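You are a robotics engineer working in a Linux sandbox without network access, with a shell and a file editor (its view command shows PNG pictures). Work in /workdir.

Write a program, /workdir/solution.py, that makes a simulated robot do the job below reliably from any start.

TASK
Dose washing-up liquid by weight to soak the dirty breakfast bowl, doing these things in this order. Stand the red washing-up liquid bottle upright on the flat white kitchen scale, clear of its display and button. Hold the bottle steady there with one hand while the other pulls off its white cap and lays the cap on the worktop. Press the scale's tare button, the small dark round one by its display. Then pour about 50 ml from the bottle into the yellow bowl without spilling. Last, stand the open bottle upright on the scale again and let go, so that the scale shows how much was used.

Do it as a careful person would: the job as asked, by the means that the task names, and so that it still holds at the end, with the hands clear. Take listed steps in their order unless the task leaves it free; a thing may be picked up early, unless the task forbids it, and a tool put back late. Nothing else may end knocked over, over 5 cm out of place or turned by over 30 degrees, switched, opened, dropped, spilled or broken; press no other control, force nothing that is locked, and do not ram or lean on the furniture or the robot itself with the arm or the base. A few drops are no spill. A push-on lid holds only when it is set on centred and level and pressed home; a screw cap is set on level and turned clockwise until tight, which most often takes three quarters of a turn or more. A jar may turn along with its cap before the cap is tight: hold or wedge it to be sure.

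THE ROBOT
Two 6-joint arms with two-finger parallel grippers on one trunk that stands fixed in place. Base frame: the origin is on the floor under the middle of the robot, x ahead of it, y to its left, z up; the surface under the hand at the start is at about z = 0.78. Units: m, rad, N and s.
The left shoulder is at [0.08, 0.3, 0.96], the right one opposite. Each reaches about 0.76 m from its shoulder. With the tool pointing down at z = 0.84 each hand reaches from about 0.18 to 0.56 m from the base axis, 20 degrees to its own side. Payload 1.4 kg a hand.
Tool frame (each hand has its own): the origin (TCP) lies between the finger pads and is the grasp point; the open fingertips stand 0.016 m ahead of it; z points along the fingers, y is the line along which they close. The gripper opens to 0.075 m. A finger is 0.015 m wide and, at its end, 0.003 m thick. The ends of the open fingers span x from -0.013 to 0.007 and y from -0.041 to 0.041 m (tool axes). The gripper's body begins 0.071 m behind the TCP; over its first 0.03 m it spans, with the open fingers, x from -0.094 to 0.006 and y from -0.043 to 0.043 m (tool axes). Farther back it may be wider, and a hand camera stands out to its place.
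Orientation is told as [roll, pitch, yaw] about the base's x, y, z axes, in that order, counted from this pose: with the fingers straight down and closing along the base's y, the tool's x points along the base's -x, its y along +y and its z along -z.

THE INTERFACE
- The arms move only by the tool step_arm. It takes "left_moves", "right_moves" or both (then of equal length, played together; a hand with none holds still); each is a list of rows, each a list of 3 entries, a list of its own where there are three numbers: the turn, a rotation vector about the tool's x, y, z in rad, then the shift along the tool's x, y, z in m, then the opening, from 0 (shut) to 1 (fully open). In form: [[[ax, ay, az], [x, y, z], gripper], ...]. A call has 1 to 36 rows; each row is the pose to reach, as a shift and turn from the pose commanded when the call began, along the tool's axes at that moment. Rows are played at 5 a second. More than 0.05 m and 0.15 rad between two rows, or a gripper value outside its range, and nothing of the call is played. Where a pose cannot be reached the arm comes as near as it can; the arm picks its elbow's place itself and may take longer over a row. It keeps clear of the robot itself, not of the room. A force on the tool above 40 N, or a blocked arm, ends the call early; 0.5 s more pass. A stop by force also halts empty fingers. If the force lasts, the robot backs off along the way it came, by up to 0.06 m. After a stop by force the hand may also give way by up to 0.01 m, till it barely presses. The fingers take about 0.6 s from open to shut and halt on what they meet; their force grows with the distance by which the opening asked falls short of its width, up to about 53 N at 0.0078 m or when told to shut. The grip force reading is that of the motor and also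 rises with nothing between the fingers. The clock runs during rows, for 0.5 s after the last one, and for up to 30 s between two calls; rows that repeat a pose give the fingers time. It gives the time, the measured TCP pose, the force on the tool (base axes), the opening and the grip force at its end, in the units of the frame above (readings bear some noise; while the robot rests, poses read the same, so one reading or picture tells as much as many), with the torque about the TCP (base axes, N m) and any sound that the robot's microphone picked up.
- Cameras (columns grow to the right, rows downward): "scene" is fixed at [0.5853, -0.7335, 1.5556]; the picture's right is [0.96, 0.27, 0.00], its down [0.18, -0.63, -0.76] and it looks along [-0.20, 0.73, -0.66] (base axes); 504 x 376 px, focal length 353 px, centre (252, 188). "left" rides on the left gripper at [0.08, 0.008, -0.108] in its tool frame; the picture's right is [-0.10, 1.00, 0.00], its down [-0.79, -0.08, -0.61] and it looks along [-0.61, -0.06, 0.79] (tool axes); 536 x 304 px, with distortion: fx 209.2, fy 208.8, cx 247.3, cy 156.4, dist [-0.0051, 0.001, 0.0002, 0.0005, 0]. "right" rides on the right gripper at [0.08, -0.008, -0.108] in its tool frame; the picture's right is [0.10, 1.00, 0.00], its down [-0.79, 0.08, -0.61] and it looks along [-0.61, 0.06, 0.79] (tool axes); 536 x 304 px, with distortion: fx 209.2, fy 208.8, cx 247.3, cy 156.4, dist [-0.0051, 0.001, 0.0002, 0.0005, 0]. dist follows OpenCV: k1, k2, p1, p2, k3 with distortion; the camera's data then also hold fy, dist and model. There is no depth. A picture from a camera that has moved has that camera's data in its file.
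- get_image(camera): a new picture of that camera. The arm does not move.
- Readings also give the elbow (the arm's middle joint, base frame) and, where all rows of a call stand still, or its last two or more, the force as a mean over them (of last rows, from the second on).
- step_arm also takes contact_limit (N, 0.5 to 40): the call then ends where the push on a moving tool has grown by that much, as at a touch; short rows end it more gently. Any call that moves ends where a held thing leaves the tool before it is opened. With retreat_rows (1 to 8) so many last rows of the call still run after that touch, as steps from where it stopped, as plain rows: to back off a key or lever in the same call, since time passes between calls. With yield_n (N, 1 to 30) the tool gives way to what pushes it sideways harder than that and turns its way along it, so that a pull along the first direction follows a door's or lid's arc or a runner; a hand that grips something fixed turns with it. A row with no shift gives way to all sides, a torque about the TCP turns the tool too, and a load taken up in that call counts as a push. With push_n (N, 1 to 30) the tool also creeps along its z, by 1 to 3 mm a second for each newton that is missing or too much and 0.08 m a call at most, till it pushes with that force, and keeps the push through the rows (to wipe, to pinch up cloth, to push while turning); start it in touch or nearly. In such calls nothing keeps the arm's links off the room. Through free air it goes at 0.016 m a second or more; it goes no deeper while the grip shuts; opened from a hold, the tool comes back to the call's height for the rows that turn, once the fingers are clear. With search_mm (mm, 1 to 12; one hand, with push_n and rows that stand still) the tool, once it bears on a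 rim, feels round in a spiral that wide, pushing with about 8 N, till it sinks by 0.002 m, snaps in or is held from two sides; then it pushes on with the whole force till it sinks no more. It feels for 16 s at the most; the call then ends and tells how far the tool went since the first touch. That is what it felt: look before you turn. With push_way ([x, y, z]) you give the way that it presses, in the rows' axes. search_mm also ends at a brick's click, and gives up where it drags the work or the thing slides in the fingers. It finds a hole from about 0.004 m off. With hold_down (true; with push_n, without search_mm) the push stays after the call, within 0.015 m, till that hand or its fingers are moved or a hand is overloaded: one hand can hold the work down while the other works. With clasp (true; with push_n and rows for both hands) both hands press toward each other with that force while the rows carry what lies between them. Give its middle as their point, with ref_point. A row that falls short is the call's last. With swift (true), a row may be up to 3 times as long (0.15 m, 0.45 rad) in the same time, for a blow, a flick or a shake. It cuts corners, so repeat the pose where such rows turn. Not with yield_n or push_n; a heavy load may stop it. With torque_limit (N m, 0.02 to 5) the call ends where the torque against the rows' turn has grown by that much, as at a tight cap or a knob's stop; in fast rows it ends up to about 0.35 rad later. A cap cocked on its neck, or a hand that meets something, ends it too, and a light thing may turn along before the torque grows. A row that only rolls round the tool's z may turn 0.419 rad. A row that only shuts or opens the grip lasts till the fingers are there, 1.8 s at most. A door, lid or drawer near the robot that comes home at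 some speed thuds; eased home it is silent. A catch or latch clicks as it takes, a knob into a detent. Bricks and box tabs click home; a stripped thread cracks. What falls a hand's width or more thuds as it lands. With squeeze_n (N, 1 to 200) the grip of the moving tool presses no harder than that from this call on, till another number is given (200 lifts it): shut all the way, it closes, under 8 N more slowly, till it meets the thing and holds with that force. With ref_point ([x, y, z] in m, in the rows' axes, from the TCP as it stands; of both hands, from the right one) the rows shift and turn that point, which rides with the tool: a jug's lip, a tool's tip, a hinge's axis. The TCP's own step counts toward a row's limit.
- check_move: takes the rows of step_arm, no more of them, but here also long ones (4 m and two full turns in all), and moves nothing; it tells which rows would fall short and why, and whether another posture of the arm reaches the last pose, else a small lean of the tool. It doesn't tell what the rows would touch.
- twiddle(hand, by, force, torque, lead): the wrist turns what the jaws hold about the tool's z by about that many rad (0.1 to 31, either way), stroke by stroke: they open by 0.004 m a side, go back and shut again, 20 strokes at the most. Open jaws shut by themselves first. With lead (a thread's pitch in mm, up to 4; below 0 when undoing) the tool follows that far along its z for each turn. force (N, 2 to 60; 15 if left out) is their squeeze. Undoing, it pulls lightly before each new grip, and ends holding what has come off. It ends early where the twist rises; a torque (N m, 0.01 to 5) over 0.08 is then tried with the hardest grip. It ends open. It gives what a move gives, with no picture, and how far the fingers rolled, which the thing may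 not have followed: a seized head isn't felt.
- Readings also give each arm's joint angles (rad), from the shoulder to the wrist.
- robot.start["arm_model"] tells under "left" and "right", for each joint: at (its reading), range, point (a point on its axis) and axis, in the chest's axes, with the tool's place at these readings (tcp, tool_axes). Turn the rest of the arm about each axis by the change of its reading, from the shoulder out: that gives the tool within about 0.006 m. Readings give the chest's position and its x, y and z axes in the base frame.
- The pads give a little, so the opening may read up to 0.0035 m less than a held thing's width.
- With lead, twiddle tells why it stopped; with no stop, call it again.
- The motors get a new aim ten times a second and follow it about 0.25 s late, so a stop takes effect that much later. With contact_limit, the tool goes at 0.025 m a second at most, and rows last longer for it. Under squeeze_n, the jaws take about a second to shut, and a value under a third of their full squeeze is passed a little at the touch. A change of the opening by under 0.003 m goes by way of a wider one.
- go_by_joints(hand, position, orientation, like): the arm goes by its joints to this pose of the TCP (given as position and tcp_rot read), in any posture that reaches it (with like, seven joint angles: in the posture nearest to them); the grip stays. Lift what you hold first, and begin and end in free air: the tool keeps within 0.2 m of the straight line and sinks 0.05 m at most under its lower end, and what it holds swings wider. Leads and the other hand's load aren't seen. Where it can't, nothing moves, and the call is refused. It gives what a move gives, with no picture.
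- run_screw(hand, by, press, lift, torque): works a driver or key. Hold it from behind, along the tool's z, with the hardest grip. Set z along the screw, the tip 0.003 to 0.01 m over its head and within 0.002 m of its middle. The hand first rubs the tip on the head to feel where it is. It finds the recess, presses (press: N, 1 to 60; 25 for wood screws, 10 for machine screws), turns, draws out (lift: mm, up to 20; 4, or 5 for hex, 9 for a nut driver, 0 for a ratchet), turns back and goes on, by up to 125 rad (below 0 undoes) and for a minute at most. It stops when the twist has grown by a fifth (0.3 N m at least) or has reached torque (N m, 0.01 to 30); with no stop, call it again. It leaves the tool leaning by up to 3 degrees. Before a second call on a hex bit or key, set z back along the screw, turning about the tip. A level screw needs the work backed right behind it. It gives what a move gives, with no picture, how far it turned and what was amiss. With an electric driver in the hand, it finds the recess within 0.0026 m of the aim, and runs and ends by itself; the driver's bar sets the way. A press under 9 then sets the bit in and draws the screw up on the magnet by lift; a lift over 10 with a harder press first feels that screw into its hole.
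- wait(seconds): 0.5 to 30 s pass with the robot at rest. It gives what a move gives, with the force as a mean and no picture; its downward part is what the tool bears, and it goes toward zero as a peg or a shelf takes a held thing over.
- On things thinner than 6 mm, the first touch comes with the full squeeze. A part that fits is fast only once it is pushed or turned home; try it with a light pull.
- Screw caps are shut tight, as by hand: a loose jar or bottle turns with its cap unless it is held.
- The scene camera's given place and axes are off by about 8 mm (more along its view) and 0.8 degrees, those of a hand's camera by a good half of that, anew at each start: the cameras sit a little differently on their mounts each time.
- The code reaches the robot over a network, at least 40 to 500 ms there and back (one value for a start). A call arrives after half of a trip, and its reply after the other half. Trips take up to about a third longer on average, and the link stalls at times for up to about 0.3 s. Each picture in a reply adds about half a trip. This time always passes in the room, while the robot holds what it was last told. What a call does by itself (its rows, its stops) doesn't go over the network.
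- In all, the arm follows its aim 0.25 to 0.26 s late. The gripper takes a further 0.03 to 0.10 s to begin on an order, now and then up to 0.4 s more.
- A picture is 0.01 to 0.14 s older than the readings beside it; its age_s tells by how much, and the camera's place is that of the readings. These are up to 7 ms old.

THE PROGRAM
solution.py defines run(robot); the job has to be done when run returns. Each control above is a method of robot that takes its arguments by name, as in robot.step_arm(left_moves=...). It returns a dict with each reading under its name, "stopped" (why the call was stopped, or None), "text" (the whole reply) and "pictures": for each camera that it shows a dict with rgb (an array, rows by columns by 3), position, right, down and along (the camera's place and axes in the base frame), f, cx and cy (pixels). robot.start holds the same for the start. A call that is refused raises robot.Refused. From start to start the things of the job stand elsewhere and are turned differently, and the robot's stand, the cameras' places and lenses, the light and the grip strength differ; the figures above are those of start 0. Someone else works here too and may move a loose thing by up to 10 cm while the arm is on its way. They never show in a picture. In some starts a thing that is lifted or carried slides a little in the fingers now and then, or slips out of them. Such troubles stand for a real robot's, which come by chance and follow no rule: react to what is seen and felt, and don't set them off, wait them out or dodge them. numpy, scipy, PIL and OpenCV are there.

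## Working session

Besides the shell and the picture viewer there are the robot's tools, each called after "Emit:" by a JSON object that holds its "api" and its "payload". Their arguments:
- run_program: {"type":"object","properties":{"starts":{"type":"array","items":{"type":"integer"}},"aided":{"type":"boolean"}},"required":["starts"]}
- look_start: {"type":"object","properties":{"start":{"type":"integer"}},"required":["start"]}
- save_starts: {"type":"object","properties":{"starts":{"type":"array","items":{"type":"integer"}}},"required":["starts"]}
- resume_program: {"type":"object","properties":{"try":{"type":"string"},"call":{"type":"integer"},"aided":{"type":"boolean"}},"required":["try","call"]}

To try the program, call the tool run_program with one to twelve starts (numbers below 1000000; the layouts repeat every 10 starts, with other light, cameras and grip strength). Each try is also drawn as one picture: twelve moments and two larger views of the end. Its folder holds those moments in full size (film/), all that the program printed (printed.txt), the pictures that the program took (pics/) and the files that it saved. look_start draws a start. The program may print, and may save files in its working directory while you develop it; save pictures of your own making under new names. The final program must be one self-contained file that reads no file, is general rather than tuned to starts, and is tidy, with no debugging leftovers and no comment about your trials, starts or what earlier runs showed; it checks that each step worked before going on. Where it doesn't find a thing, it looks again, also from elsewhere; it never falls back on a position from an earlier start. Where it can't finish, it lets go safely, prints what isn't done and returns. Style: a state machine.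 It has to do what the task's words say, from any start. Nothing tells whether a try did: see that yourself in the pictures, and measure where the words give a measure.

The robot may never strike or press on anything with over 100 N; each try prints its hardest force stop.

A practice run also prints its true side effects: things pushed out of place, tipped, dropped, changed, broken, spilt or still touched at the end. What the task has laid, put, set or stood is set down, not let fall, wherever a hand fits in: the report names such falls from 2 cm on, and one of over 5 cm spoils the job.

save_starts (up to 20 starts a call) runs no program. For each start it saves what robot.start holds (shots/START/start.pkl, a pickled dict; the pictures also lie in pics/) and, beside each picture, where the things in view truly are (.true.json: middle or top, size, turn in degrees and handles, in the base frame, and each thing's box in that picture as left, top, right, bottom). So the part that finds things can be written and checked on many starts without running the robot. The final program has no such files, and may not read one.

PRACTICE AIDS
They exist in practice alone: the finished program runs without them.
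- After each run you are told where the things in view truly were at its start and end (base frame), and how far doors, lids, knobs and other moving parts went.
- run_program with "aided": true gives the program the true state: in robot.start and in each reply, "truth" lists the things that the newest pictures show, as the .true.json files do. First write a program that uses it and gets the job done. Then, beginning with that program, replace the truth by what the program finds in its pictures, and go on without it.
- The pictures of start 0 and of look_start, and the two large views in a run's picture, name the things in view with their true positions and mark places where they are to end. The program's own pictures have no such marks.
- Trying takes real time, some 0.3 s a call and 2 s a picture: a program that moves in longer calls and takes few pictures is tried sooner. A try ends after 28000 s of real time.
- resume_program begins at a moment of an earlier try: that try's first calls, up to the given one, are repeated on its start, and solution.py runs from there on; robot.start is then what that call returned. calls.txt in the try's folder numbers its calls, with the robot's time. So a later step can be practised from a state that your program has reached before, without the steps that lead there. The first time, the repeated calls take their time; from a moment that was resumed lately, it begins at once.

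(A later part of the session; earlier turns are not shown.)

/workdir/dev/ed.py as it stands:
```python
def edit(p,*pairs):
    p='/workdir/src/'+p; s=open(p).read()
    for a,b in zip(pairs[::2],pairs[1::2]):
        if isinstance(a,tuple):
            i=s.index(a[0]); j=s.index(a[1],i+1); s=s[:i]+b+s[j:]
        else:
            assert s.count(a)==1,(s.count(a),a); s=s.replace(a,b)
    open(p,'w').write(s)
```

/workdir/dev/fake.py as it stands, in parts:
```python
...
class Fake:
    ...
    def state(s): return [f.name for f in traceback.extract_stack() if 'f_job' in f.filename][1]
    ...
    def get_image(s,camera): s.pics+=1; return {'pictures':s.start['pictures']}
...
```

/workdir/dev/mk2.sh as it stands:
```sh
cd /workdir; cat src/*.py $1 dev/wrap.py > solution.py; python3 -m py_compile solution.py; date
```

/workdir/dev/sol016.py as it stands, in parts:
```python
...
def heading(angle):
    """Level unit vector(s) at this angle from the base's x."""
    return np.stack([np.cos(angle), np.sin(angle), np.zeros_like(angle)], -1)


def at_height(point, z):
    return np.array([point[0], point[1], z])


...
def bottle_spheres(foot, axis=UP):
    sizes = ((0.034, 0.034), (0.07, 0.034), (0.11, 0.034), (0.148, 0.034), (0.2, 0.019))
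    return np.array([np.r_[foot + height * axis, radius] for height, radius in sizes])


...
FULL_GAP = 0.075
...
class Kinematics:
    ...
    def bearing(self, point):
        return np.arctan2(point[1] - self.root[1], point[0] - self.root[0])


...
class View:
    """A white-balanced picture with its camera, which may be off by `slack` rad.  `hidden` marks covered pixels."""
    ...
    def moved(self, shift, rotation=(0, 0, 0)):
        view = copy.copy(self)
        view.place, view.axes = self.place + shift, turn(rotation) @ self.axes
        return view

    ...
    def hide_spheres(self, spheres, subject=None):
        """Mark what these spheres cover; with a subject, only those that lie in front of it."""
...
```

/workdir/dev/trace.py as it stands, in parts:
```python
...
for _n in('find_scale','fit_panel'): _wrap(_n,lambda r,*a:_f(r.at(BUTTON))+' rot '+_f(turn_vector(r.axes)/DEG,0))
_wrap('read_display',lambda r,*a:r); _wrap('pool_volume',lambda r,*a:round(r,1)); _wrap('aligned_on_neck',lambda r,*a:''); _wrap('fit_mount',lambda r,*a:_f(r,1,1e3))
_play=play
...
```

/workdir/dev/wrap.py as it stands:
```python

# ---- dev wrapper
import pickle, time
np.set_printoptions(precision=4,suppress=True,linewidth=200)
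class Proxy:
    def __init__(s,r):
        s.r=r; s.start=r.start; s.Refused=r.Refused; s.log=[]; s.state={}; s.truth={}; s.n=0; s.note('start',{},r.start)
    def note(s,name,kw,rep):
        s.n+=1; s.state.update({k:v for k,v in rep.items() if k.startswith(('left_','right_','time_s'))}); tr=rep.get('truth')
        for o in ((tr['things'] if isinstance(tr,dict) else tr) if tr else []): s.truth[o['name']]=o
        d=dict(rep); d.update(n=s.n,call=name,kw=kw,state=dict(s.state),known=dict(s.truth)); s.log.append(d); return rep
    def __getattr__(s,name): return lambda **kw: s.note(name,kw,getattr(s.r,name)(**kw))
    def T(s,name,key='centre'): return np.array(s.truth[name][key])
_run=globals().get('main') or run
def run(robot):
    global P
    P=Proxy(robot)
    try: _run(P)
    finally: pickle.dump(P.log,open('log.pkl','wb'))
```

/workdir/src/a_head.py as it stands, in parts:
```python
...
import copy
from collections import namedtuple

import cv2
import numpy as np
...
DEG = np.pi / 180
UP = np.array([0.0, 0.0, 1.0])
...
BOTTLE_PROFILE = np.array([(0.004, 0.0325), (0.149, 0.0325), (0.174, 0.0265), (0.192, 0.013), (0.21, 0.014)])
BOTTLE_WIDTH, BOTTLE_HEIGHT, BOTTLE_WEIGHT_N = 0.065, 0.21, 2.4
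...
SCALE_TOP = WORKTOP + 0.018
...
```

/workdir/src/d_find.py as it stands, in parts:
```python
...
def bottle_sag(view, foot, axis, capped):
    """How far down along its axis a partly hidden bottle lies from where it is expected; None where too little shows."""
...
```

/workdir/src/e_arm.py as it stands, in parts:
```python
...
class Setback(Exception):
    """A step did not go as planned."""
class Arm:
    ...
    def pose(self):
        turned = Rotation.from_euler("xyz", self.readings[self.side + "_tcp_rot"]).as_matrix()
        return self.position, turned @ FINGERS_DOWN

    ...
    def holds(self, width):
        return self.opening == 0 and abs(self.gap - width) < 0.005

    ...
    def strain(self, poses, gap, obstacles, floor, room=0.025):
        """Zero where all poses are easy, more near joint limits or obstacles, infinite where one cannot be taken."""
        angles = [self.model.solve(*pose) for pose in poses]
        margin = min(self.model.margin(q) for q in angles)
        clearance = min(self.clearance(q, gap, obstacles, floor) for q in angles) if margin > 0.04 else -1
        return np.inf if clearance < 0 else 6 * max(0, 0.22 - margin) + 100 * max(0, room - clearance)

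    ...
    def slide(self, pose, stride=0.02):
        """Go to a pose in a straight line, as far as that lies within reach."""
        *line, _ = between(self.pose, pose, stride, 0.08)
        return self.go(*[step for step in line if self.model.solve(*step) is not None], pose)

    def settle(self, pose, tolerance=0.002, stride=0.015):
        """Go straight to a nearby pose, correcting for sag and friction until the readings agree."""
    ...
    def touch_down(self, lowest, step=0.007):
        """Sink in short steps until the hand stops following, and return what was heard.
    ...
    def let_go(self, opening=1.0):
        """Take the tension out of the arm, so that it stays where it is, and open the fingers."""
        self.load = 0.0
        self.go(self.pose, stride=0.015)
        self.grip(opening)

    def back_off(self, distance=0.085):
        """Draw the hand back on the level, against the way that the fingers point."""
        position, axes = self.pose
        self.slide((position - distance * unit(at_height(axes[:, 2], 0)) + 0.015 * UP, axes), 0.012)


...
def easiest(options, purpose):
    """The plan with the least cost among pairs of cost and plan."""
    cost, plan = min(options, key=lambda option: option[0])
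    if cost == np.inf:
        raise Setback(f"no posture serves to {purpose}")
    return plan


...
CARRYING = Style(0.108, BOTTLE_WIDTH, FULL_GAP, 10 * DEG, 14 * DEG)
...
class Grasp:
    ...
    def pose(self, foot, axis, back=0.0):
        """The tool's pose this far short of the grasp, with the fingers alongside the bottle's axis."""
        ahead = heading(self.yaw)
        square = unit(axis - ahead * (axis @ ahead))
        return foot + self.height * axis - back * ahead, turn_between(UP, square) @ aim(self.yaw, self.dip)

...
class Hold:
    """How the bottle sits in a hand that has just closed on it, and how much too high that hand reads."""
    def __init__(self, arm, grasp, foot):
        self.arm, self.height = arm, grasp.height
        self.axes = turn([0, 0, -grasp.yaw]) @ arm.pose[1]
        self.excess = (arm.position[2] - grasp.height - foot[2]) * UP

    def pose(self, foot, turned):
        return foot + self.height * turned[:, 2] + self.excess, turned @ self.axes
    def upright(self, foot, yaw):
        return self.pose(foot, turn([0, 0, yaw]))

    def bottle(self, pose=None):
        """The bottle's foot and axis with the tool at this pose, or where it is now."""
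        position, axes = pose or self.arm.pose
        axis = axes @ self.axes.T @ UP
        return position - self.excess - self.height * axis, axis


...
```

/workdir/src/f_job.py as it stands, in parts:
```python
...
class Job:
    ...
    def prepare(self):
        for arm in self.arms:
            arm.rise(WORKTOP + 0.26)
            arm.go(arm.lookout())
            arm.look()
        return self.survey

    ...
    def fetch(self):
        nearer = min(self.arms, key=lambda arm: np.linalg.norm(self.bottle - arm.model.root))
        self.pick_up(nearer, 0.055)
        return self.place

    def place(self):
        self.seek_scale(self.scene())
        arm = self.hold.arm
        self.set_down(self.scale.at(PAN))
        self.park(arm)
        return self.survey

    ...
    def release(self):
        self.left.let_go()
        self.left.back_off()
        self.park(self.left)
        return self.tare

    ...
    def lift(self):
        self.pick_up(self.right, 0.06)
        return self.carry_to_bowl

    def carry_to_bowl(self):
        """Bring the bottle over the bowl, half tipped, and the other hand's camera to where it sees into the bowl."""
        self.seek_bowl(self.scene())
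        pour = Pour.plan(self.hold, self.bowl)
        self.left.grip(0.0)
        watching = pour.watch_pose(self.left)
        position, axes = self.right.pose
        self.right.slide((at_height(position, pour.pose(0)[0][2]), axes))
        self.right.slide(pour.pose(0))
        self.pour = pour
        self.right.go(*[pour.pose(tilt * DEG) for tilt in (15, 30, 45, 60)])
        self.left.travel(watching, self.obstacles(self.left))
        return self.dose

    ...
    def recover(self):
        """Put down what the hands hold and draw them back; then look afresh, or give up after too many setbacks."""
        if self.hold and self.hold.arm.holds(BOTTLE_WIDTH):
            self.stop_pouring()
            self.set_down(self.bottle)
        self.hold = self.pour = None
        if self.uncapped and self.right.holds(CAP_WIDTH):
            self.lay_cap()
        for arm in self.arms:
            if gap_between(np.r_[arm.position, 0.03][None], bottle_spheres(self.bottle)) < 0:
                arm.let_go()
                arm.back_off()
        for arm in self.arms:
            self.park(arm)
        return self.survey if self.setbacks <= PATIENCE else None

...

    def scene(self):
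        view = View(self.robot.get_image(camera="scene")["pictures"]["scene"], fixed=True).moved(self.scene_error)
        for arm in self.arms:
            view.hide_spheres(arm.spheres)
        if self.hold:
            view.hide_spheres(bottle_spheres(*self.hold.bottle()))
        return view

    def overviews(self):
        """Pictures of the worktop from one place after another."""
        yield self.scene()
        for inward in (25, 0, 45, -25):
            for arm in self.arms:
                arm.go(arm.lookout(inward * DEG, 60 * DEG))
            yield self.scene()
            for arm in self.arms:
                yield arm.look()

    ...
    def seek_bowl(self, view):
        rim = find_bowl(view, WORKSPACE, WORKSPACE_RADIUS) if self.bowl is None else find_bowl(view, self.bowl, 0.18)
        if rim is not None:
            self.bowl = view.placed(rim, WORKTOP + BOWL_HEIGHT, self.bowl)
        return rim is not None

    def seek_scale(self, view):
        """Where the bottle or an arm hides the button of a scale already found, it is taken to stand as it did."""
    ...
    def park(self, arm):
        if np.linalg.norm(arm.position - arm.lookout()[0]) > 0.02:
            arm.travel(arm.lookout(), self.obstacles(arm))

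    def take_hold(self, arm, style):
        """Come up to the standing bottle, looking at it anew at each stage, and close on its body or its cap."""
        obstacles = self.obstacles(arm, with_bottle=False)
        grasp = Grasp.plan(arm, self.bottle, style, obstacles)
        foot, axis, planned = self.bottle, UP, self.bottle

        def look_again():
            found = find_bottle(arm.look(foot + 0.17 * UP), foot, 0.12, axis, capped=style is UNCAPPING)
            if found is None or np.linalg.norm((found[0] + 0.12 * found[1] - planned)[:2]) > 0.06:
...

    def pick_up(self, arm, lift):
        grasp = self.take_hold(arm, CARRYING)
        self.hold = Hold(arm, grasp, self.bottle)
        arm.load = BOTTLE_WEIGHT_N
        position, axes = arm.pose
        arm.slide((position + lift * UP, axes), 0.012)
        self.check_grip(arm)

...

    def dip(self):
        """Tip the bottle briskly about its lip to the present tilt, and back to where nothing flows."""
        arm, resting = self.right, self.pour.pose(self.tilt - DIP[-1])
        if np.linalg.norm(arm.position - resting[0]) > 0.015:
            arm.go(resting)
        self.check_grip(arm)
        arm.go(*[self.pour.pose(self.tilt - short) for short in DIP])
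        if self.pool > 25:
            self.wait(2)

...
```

```bash
cd /workdir && cat > /tmp/e1.py <<'EOF'
exec(open('/workdir/dev/ed.py').read())
edit('a_head.py','from collections import namedtuple\n','from collections import namedtuple\nfrom contextlib import suppress\n')
edit('e_arm.py','''        self.excess = (arm.position[2] - grasp.height - foot[2]) * UP
''','''        self.excess = (arm.position[2] - grasp.height - foot[2]) * UP
        self.sag = None  # how much lower the scene camera showed the bottle before it was lifted
''')
edit('f_job.py','''        self.left.back_off()
        self.park(self.left)
        return self.tare''','''        self.left.back_off()
        self.park_both()
        return self.tare''','''        for arm in self.arms:
            self.park(arm)
        self.finished''','''        self.park_both()
        self.finished''','''        for arm in self.arms:
            self.park(arm)
        return self.survey''','''        self.park_both()
        return self.survey''',
'if self.hold and self.hold.arm.holds(BOTTLE_WIDTH):','if self.hold and self.hold.arm.gap > 0.02:',
('    def scene(self):','    def overviews'),'''    def scene(self, subject=None):
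        """A picture from the fixed camera.  The arms, or their parts in front of a subject, are marked as hidden."""
        view = View(self.robot.get_image(camera="scene")["pictures"]["scene"], fixed=True).moved(self.scene_error)
        for arm in self.arms:
            view.hide_spheres(arm.spheres, subject)
        return view

''','''    def take_hold(self''','''    def park_both(self):
        """Draw both arms back; where the right one is hemmed in, the left one goes first."""
        with suppress(Setback):
            self.park(self.right)
        self.park(self.left)
        self.park(self.right)

    def take_hold(self''',
('    def pick_up(self','    def dip(self'),'''    def pick_up(self, arm):
        grasp = self.take_hold(arm, CARRYING)
        self.hold = Hold(arm, grasp, self.bottle)
        self.view_hold()
        arm.load = BOTTLE_WEIGHT_N
        position, axes = arm.pose
        arm.slide((position + 0.06 * UP, axes), 0.012)

    @staticmethod
    def check_grip(arm, width=BOTTLE_WIDTH, thing="bottle"):
        if not arm.holds(width):
            raise Setback(f"the {thing} has slipped from the fingers")

    def view_hold(self, leeway=0.025):
        """Feel and see how far the bottle has slid down in the fingers; return the picture, with the bottle hidden."""
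        hold, view = self.hold, self.scene(self.hold.arm.position)
        sag = bottle_sag(view, *hold.bottle(), capped=not self.uncapped)
        if hold.sag is None:
            hold.sag = sag or 0.0
        elif not hold.arm.holds(BOTTLE_WIDTH):
            hold.height = np.interp(-hold.arm.gap / 2, -BOTTLE_PROFILE[1:4, 1], BOTTLE_PROFILE[1:4, 0])
        elif sag is not None and sag - hold.sag > 0.017:
            hold.height = min(hold.height + sag - hold.sag, 0.158)
        if hold.height > CARRYING.height + leeway or hold.arm.gap < 0.02:
            raise Setback("the bottle has slid down in the fingers")
        view.hide_spheres(bottle_spheres(*hold.bottle()))
        return view

    def carry_over(self, foot):
        """Carry the upright bottle until it hangs above this place."""
        hold, arm = self.hold, self.hold.arm
        obstacles = self.obstacles(arm, with_bottle=False)

        def option(offset):
            yaw = arm.model.bearing(foot) + arm.inward * offset
            poses = [hold.upright(foot + shift, yaw) for shift in (0, 0.05 * UP, -0.085 * heading(yaw))]
            return arm.strain(poses, FULL_GAP, obstacles, foot[2]) + abs(offset - 15 * DEG), yaw

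        yaw = easiest([option(offset * DEG) for offset in range(-60, 61, 5)], "set the bottle down")
        start, (position, axes) = hold.bottle()[0], arm.pose
        height = max(SCALE_TOP + 0.04, start[2])
        if height > start[2] + 0.01:
            arm.slide((position + (height - start[2]) * UP, axes))
        arm.slide(hold.upright(at_height(foot, height), yaw))
        return yaw

    def set_down(self, foot):
        """Bring the bottle to a place, lower it until it stands, let go and draw back."""
        hold, arm = self.hold, self.hold.arm
        if np.linalg.norm(hold.bottle()[0] - foot) > 0.035:
            yaw = self.carry_over(foot)
            self.view_hold(np.inf)
            arm.settle(hold.upright(foot + 0.025 * UP, yaw), 0.004)
        arm.touch_down(foot[2] + hold.excess[2] + CARRYING.height - 0.03)
        arm.let_go()
        self.hold = None
        self.bottle = at_height(arm.position, foot[2])
        arm.back_off()

''','self.pick_up(nearer, 0.055)','self.pick_up(nearer)','self.pick_up(self.right, 0.06)','self.pick_up(self.right)',
'''        self.seek_scale(self.scene())
        arm = self.hold.arm''','''        self.seek_scale(self.view_hold(np.inf if self.pool else 0.025))
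        arm = self.hold.arm''','''        self.seek_bowl(self.scene())
        pour''','''        self.seek_bowl(self.view_hold())
        pour''','''        self.right.slide(pour.pose(0))
''','''        self.right.slide(pour.pose(0))
        self.view_hold()
''')
EOF
python3 /tmp/e1.py; sed -i "s/^_wrap('read_display'/_wrap('bottle_sag',lambda r,*a:round(r,3)); _wrap('read_display'/" dev/trace.py; cat dev/fake.py
```

```text
exec(open('/workdir/dev/ld.py').read())
import io,contextlib,traceback
class Fake:
    class Refused(Exception): pass
    def __init__(s,k,rng,amp):
        s.start=pickle.load(open(f'/workdir/shots/{k}/start.pkl','rb')); T=truth(k); s.cmd={h:hpose(s.start,h) for h in KIN}; s.pose=dict(s.cmd); s.gap={h:.075 for h in KIN}
        s.scale=Scale(T['scale']+[0,-.086,.009],np.eye(3)); s.apple=T['scale']+[.04,-.28,.024]
        def mv(p,r):
            while True:
                q=p+amp*heading(rng.uniform(0,7))
                if q[0]>T['scale'][0]-.27+r*.7 and np.linalg.norm(np.maximum(0,np.abs(q-T['scale'])[:2]-SCALE_HALF))>r and np.linalg.norm((q-s.apple)[:2])>r+.04 or not amp: return q
        s.foot=mv(at_height(T['bottle'],.78),.04); s.rim=mv(at_height(T['bowl'],.848),.075); s.held=None; s.cap=True; s.pool=0; s.t=0; s.calls=0; s.pics=0; s.room={}
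    def note(s,k,v): s.room[k]=min(s.room.get(k,(9,)),(round(float(v),3),s.state()))
    def state(s): return [f.name for f in traceback.extract_stack() if 'f_job' in f.filename][1]
    def rep(s,text=''):
        d={'stopped':None,'text':text}
        for h in KIN: d[h+'_position']=s.pose[h][0]; d[h+'_tcp_rot']=Rotation.from_matrix(s.pose[h][1]@FINGERS_DOWN).as_euler('xyz'); d[h+'_finger_gap']=s.gap[h]
        return d
    def wait(s,seconds): s.t+=seconds; return s.rep()
    def get_image(s,camera): s.pics+=1; return {'pictures':s.start['pictures']}
    def step_arm(s,**kw):
        text=''; s.calls+=1; s.t+=.8+.2*len(next(iter(kw.values())))
        for h in KIN:
            rows=kw.get(h+'_moves'); K=KIN[h]
            if not rows: continue
            assert len(rows)<=36; p0,R0=s.cmd[h]
            for a,d,g in rows:
                c=p0+R0@d,R0@turn(a); assert np.linalg.norm(c[0]-s.cmd[h][0])<.05 and np.linalg.norm(turn_vector(c[1].T@s.cmd[h][1]))<.15
                s.cmd[h]=c; q=K.solve(*c); s.note('margin',K.margin(q)); assert K.margin(q)>0
                p,R=c
                if g>0: s.gap[h]=g*.075; s.held=None if s.held and s.held[0]==h else s.held
                elif s.gap[h] in(.075,) or abs(s.gap[h]-.054)<.002:
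                    near=np.linalg.norm((p-s.foot)[:2])<.01; s.gap[h]=0 if not near else .033 if p[2]-s.foot[2]>.18 else .0646
                    if s.gap[h]==.0646: s.held=h,R.T@(s.foot-p),R.T@UP
                if s.held and s.held[0]==h and s.state() in('uncap','release','steady'): p,R=s.pose[h]
                elif s.held and s.held[0]==h:
                    p,R=K.pose(K.preload(q,-2.4)); f=p+R@s.held[1]; fl=.798 if (np.abs(s.scale.offset(f,SCALE_MIDDLE))<SCALE_HALF).all() else .78
                    p=p+max(0,fl-f[2])*UP; s.foot=p+R@s.held[1]; ax=R@s.held[2]; s.pool+=max(0,np.arccos(min(1,ax[2]))/DEG-90-s.pool/21)
                    s.note('bottle-bowl',gap_between(bottle_spheres(s.foot,ax),bowl_spheres(s.rim)))
                elif s.gap[h]==.033 and s.cap:
                    if p[2]-s.foot[2]>.27: s.cap=False; text='heard: pop'
                    else: p,R=s.pose[h]
                elif s.gap[h]==.033: p=at_height(p,max(p[2],.8))
                elif s.gap[h]==0 and (p+R@FINGERTIP)[2]<.8: p=at_height(p,.8-(R@FINGERTIP)[2]); text='heard: click'
                s.pose[h]=p,R; S={k:KIN[k].spheres(KIN[k].solve(*s.pose[k]),s.gap[k]) for k in KIN}
                s.note('arms',gap_between(S['left'],S['right'])); s.note('bowl',gap_between(S[h],bowl_spheres(s.rim))); s.note('apple',gap_between(S[h],np.r_[s.apple,.04][None]))
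                if not s.held and np.linalg.norm((p-s.foot)[:2])>.07: s.note('bottle',gap_between(S[h],bottle_spheres(s.foot)))
        return s.rep(text)
find_bottle=lambda *a,**k:(F.foot.copy(),UP); find_bowl=lambda *a,**k:F.rim.copy(); find_scale=fit_panel=lambda *a,**k:F.scale
read_display=lambda *a:-round(F.pool); aligned_on_neck=lambda v,*a:v; pool_volume=lambda *a:F.pool; fit_mount=lambda v:np.zeros(6)
_gp=Grasp.plan.__func__
def gp(c,arm,foot,st,o):
    g=_gp(c,arm,foot,st,o); print(f'{arm.side[0]}{g.yaw/DEG:.0f}/{g.dip/DEG:.0f}',end=' '); return g
Grasp.plan=classmethod(gp)
amp=float(sys.argv[1]); rng=np.random.default_rng(int(sys.argv[2]))
for k in range(10):
    F=Fake(k,rng,amp); t=time.time(); print('--',k,F.foot[:2],F.rim[:2]); o=io.StringIO()
    with contextlib.redirect_stdout(o): Job(F).run()
    L=o.getvalue().splitlines(); print('  ',' | '.join(list(dict.fromkeys(L))[:4])[:260]); print('  ',round(F.t),F.calls,F.pics,round(time.time()-t),' '.join(f'{k}={v[0]}@{v[1]}' for k,v in F.room.items()))
```

```bash
cd /workdir && python3 - <<'EOF'
s=open('dev/fake.py').read()
s=s.replace("read_display=lambda","bottle_sag=lambda v,f,a,capped:(f-F.foot)@a\nread_display=lambda")
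s=s.replace("                    p=p+max(0,fl-f[2])*UP;","                    if s.slips and f[2]>fl+.045 and s.state() in('fetch','lift'): d=s.slips.pop(); s.held=h,s.held[1]-d*s.held[2],s.held[2]; f=p+R@s.held[1]\n                    p=p+max(0,fl-f[2])*UP;")
s=s.replace("s.room={}","s.room={}; s.slips=[.04] if len(sys.argv)>3 else []")
s=s.replace("p=at_height(p,max(p[2],.8))","p=at_height(p,max(p[2],.8))")
open('dev/fake.py','w').write(s)
EOF
(timeout 500 python3 dev/fake.py 0.0 1 slip 2>&1 | grep -v '^--' | cut -c1-220 | head -8) & (timeout 500 python3 dev/fake.py 0.09 3 2>&1 | cut -c1-260 >/tmp/o2); wait; cat /tmp/o2
```

```text
   l-24/14 Setback in place: the bottle has slid down in the fingers | l-35/14 l-74/14 r62/22 r37/14 Done: the scale shows that 51 g were used.
   258 136 62 4 margin=0.052@carry_to_bowl arms=0.015@uncap bowl=0.035@dose apple=0.067@tare bottle=0.031@place bottle-bowl=0.029@dose
   l-41/14 Setback in place: the bottle has slid down in the fingers | l-47/14 l-79/14 r72/22 r32/14 Done: the scale shows that 49 g were used.
   262 139 62 4 margin=0.052@prepare arms=0.022@uncap bowl=0.033@prepare apple=0.066@tare bottle=0.015@prepare bottle-bowl=0.027@dose
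   l-32/14 Setback in place: the bottle has slid down in the fingers | l-33/14 l-73/14 r74/22 r44/14 Done: the scale shows that 51 g were used.
   261 137 62 4 margin=0.052@prepare arms=0.019@uncap bowl=0.035@dose apple=0.063@tare bottle=0.025@recover bottle-bowl=0.028@dose
   l-32/14 Setback in place: the bottle has slid down in the fingers | l-38/14 l-75/14 r76/22 r46/14 Done: the scale shows that 51 g were used.
   259 138 62 4 margin=0.054@prepare arms=0.022@uncap bowl=0.035@dose apple=0.061@tare bottle=0.027@place bottle-bowl=0.028@dose
-- 0 [0.5723 0.3218] [ 0.5062 -0.2363]
   l-8/14 l-74/14 r63/22 r33/14 Done: the scale shows that 50 g were used.
   228 119 54 4 margin=0.055@prepare arms=0.015@uncap bowl=0.033@place apple=0.067@tare bottle=0.034@fetch bottle-bowl=0.027@dose
-- 1 [0.4683 0.2098] [ 0.3744 -0.1711]
   l-37/14 l-79/14 r72/22 r12/14 Done: the scale shows that 51 g were used.
   228 122 54 4 margin=0.052@prepare arms=0.018@lay_cap bowl=0.011@tare apple=0.066@tare bottle=0.015@prepare bottle-bowl=0.026@dose
-- 2 [0.4735 0.2372] [ 0.4042 -0.2407]
   l-34/14 l-73/14 r74/22 r44/14 Done: the scale shows that 51 g were used.
   234 121 55 4 margin=0.052@prepare arms=0.02@uncap bowl=0.035@dose apple=0.063@tare bottle=0.033@place bottle-bowl=0.027@dose
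-- 3 [0.37   0.2428] [ 0.3347 -0.2476]
   l-50/14 l-75/14 r76/22 r46/14 Done: the scale shows that 51 g were used.
   232 122 55 4 margin=0.054@prepare arms=0.022@uncap bowl=0.035@dose apple=0.061@tare bottle=-0.017@prepare bottle-bowl=0.028@dose
-- 4 [0.4248 0.21  ] [ 0.4753 -0.2639]
   l-49/14 l-71/14 r66/16 r41/14 Done: the scale shows that 51 g were used.
   232 119 55 3 margin=0.051@prepare arms=0.016@uncap bowl=0.035@dose apple=0.064@tare bottle=0.023@prepare bottle-bowl=0.028@dose
-- 5 [0.5675 0.2469] [ 0.5034 -0.2048]
   l-16/14 l-74/14 r63/22 r28/14 Done: the scale shows that 50 g were used.
   228 120 55 4 margin=0.063@prepare arms=0.015@uncap bowl=0.023@tare apple=0.067@tare bottle=0.034@fetch bottle-bowl=0.027@dose
-- 6 [0.4555 0.1983] [ 0.4624 -0.3028]
   l-44/14 l-75/14 r76/22 r46/14 Done: the scale shows that 51 g were used.
   232 122 55 4 margin=0.06@prepare arms=0.022@uncap bowl=0.035@dose apple=0.061@tare bottle=0.029@place bottle-bowl=0.028@dose
-- 7 [0.3616 0.3019] [ 0.4374 -0.2148]
   l-40/14 l-73/14 r73/22 r38/14 Done: the scale shows that 49 g were used.
   231 120 54 4 margin=0.051@prepare arms=0.019@uncap bowl=0.033@place apple=0.063@tare bottle=0.03@prepare bottle-bowl=0.027@dose
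-- 8 [0.3912 0.3739] [ 0.384  -0.2474]
   l-22/14 l-68/14 r72/19 r47/14 Done: the scale shows that 51 g were used.
   235 120 55 4 margin=0.055@prepare arms=0.017@uncap bowl=0.035@dose apple=0.059@tare bottle=0.033@place bottle-bowl=0.027@dose
-- 9 [0.4691 0.2149] [ 0.546  -0.3988]
   l-37/14 l-74/14 r62/22 r37/14 Done: the scale shows that 51 g were used.
   234 120 55 3 margin=0.051@prepare arms=0.015@uncap bowl=0.035@dose apple=0.067@tare bottle=0.006@prepare bottle-bowl=0.028@dose
```

```bash
cd /workdir && sh dev/mk2.sh dev/trace.py && cp solution.py dev/sol017.py
```

```text
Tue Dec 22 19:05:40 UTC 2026
```

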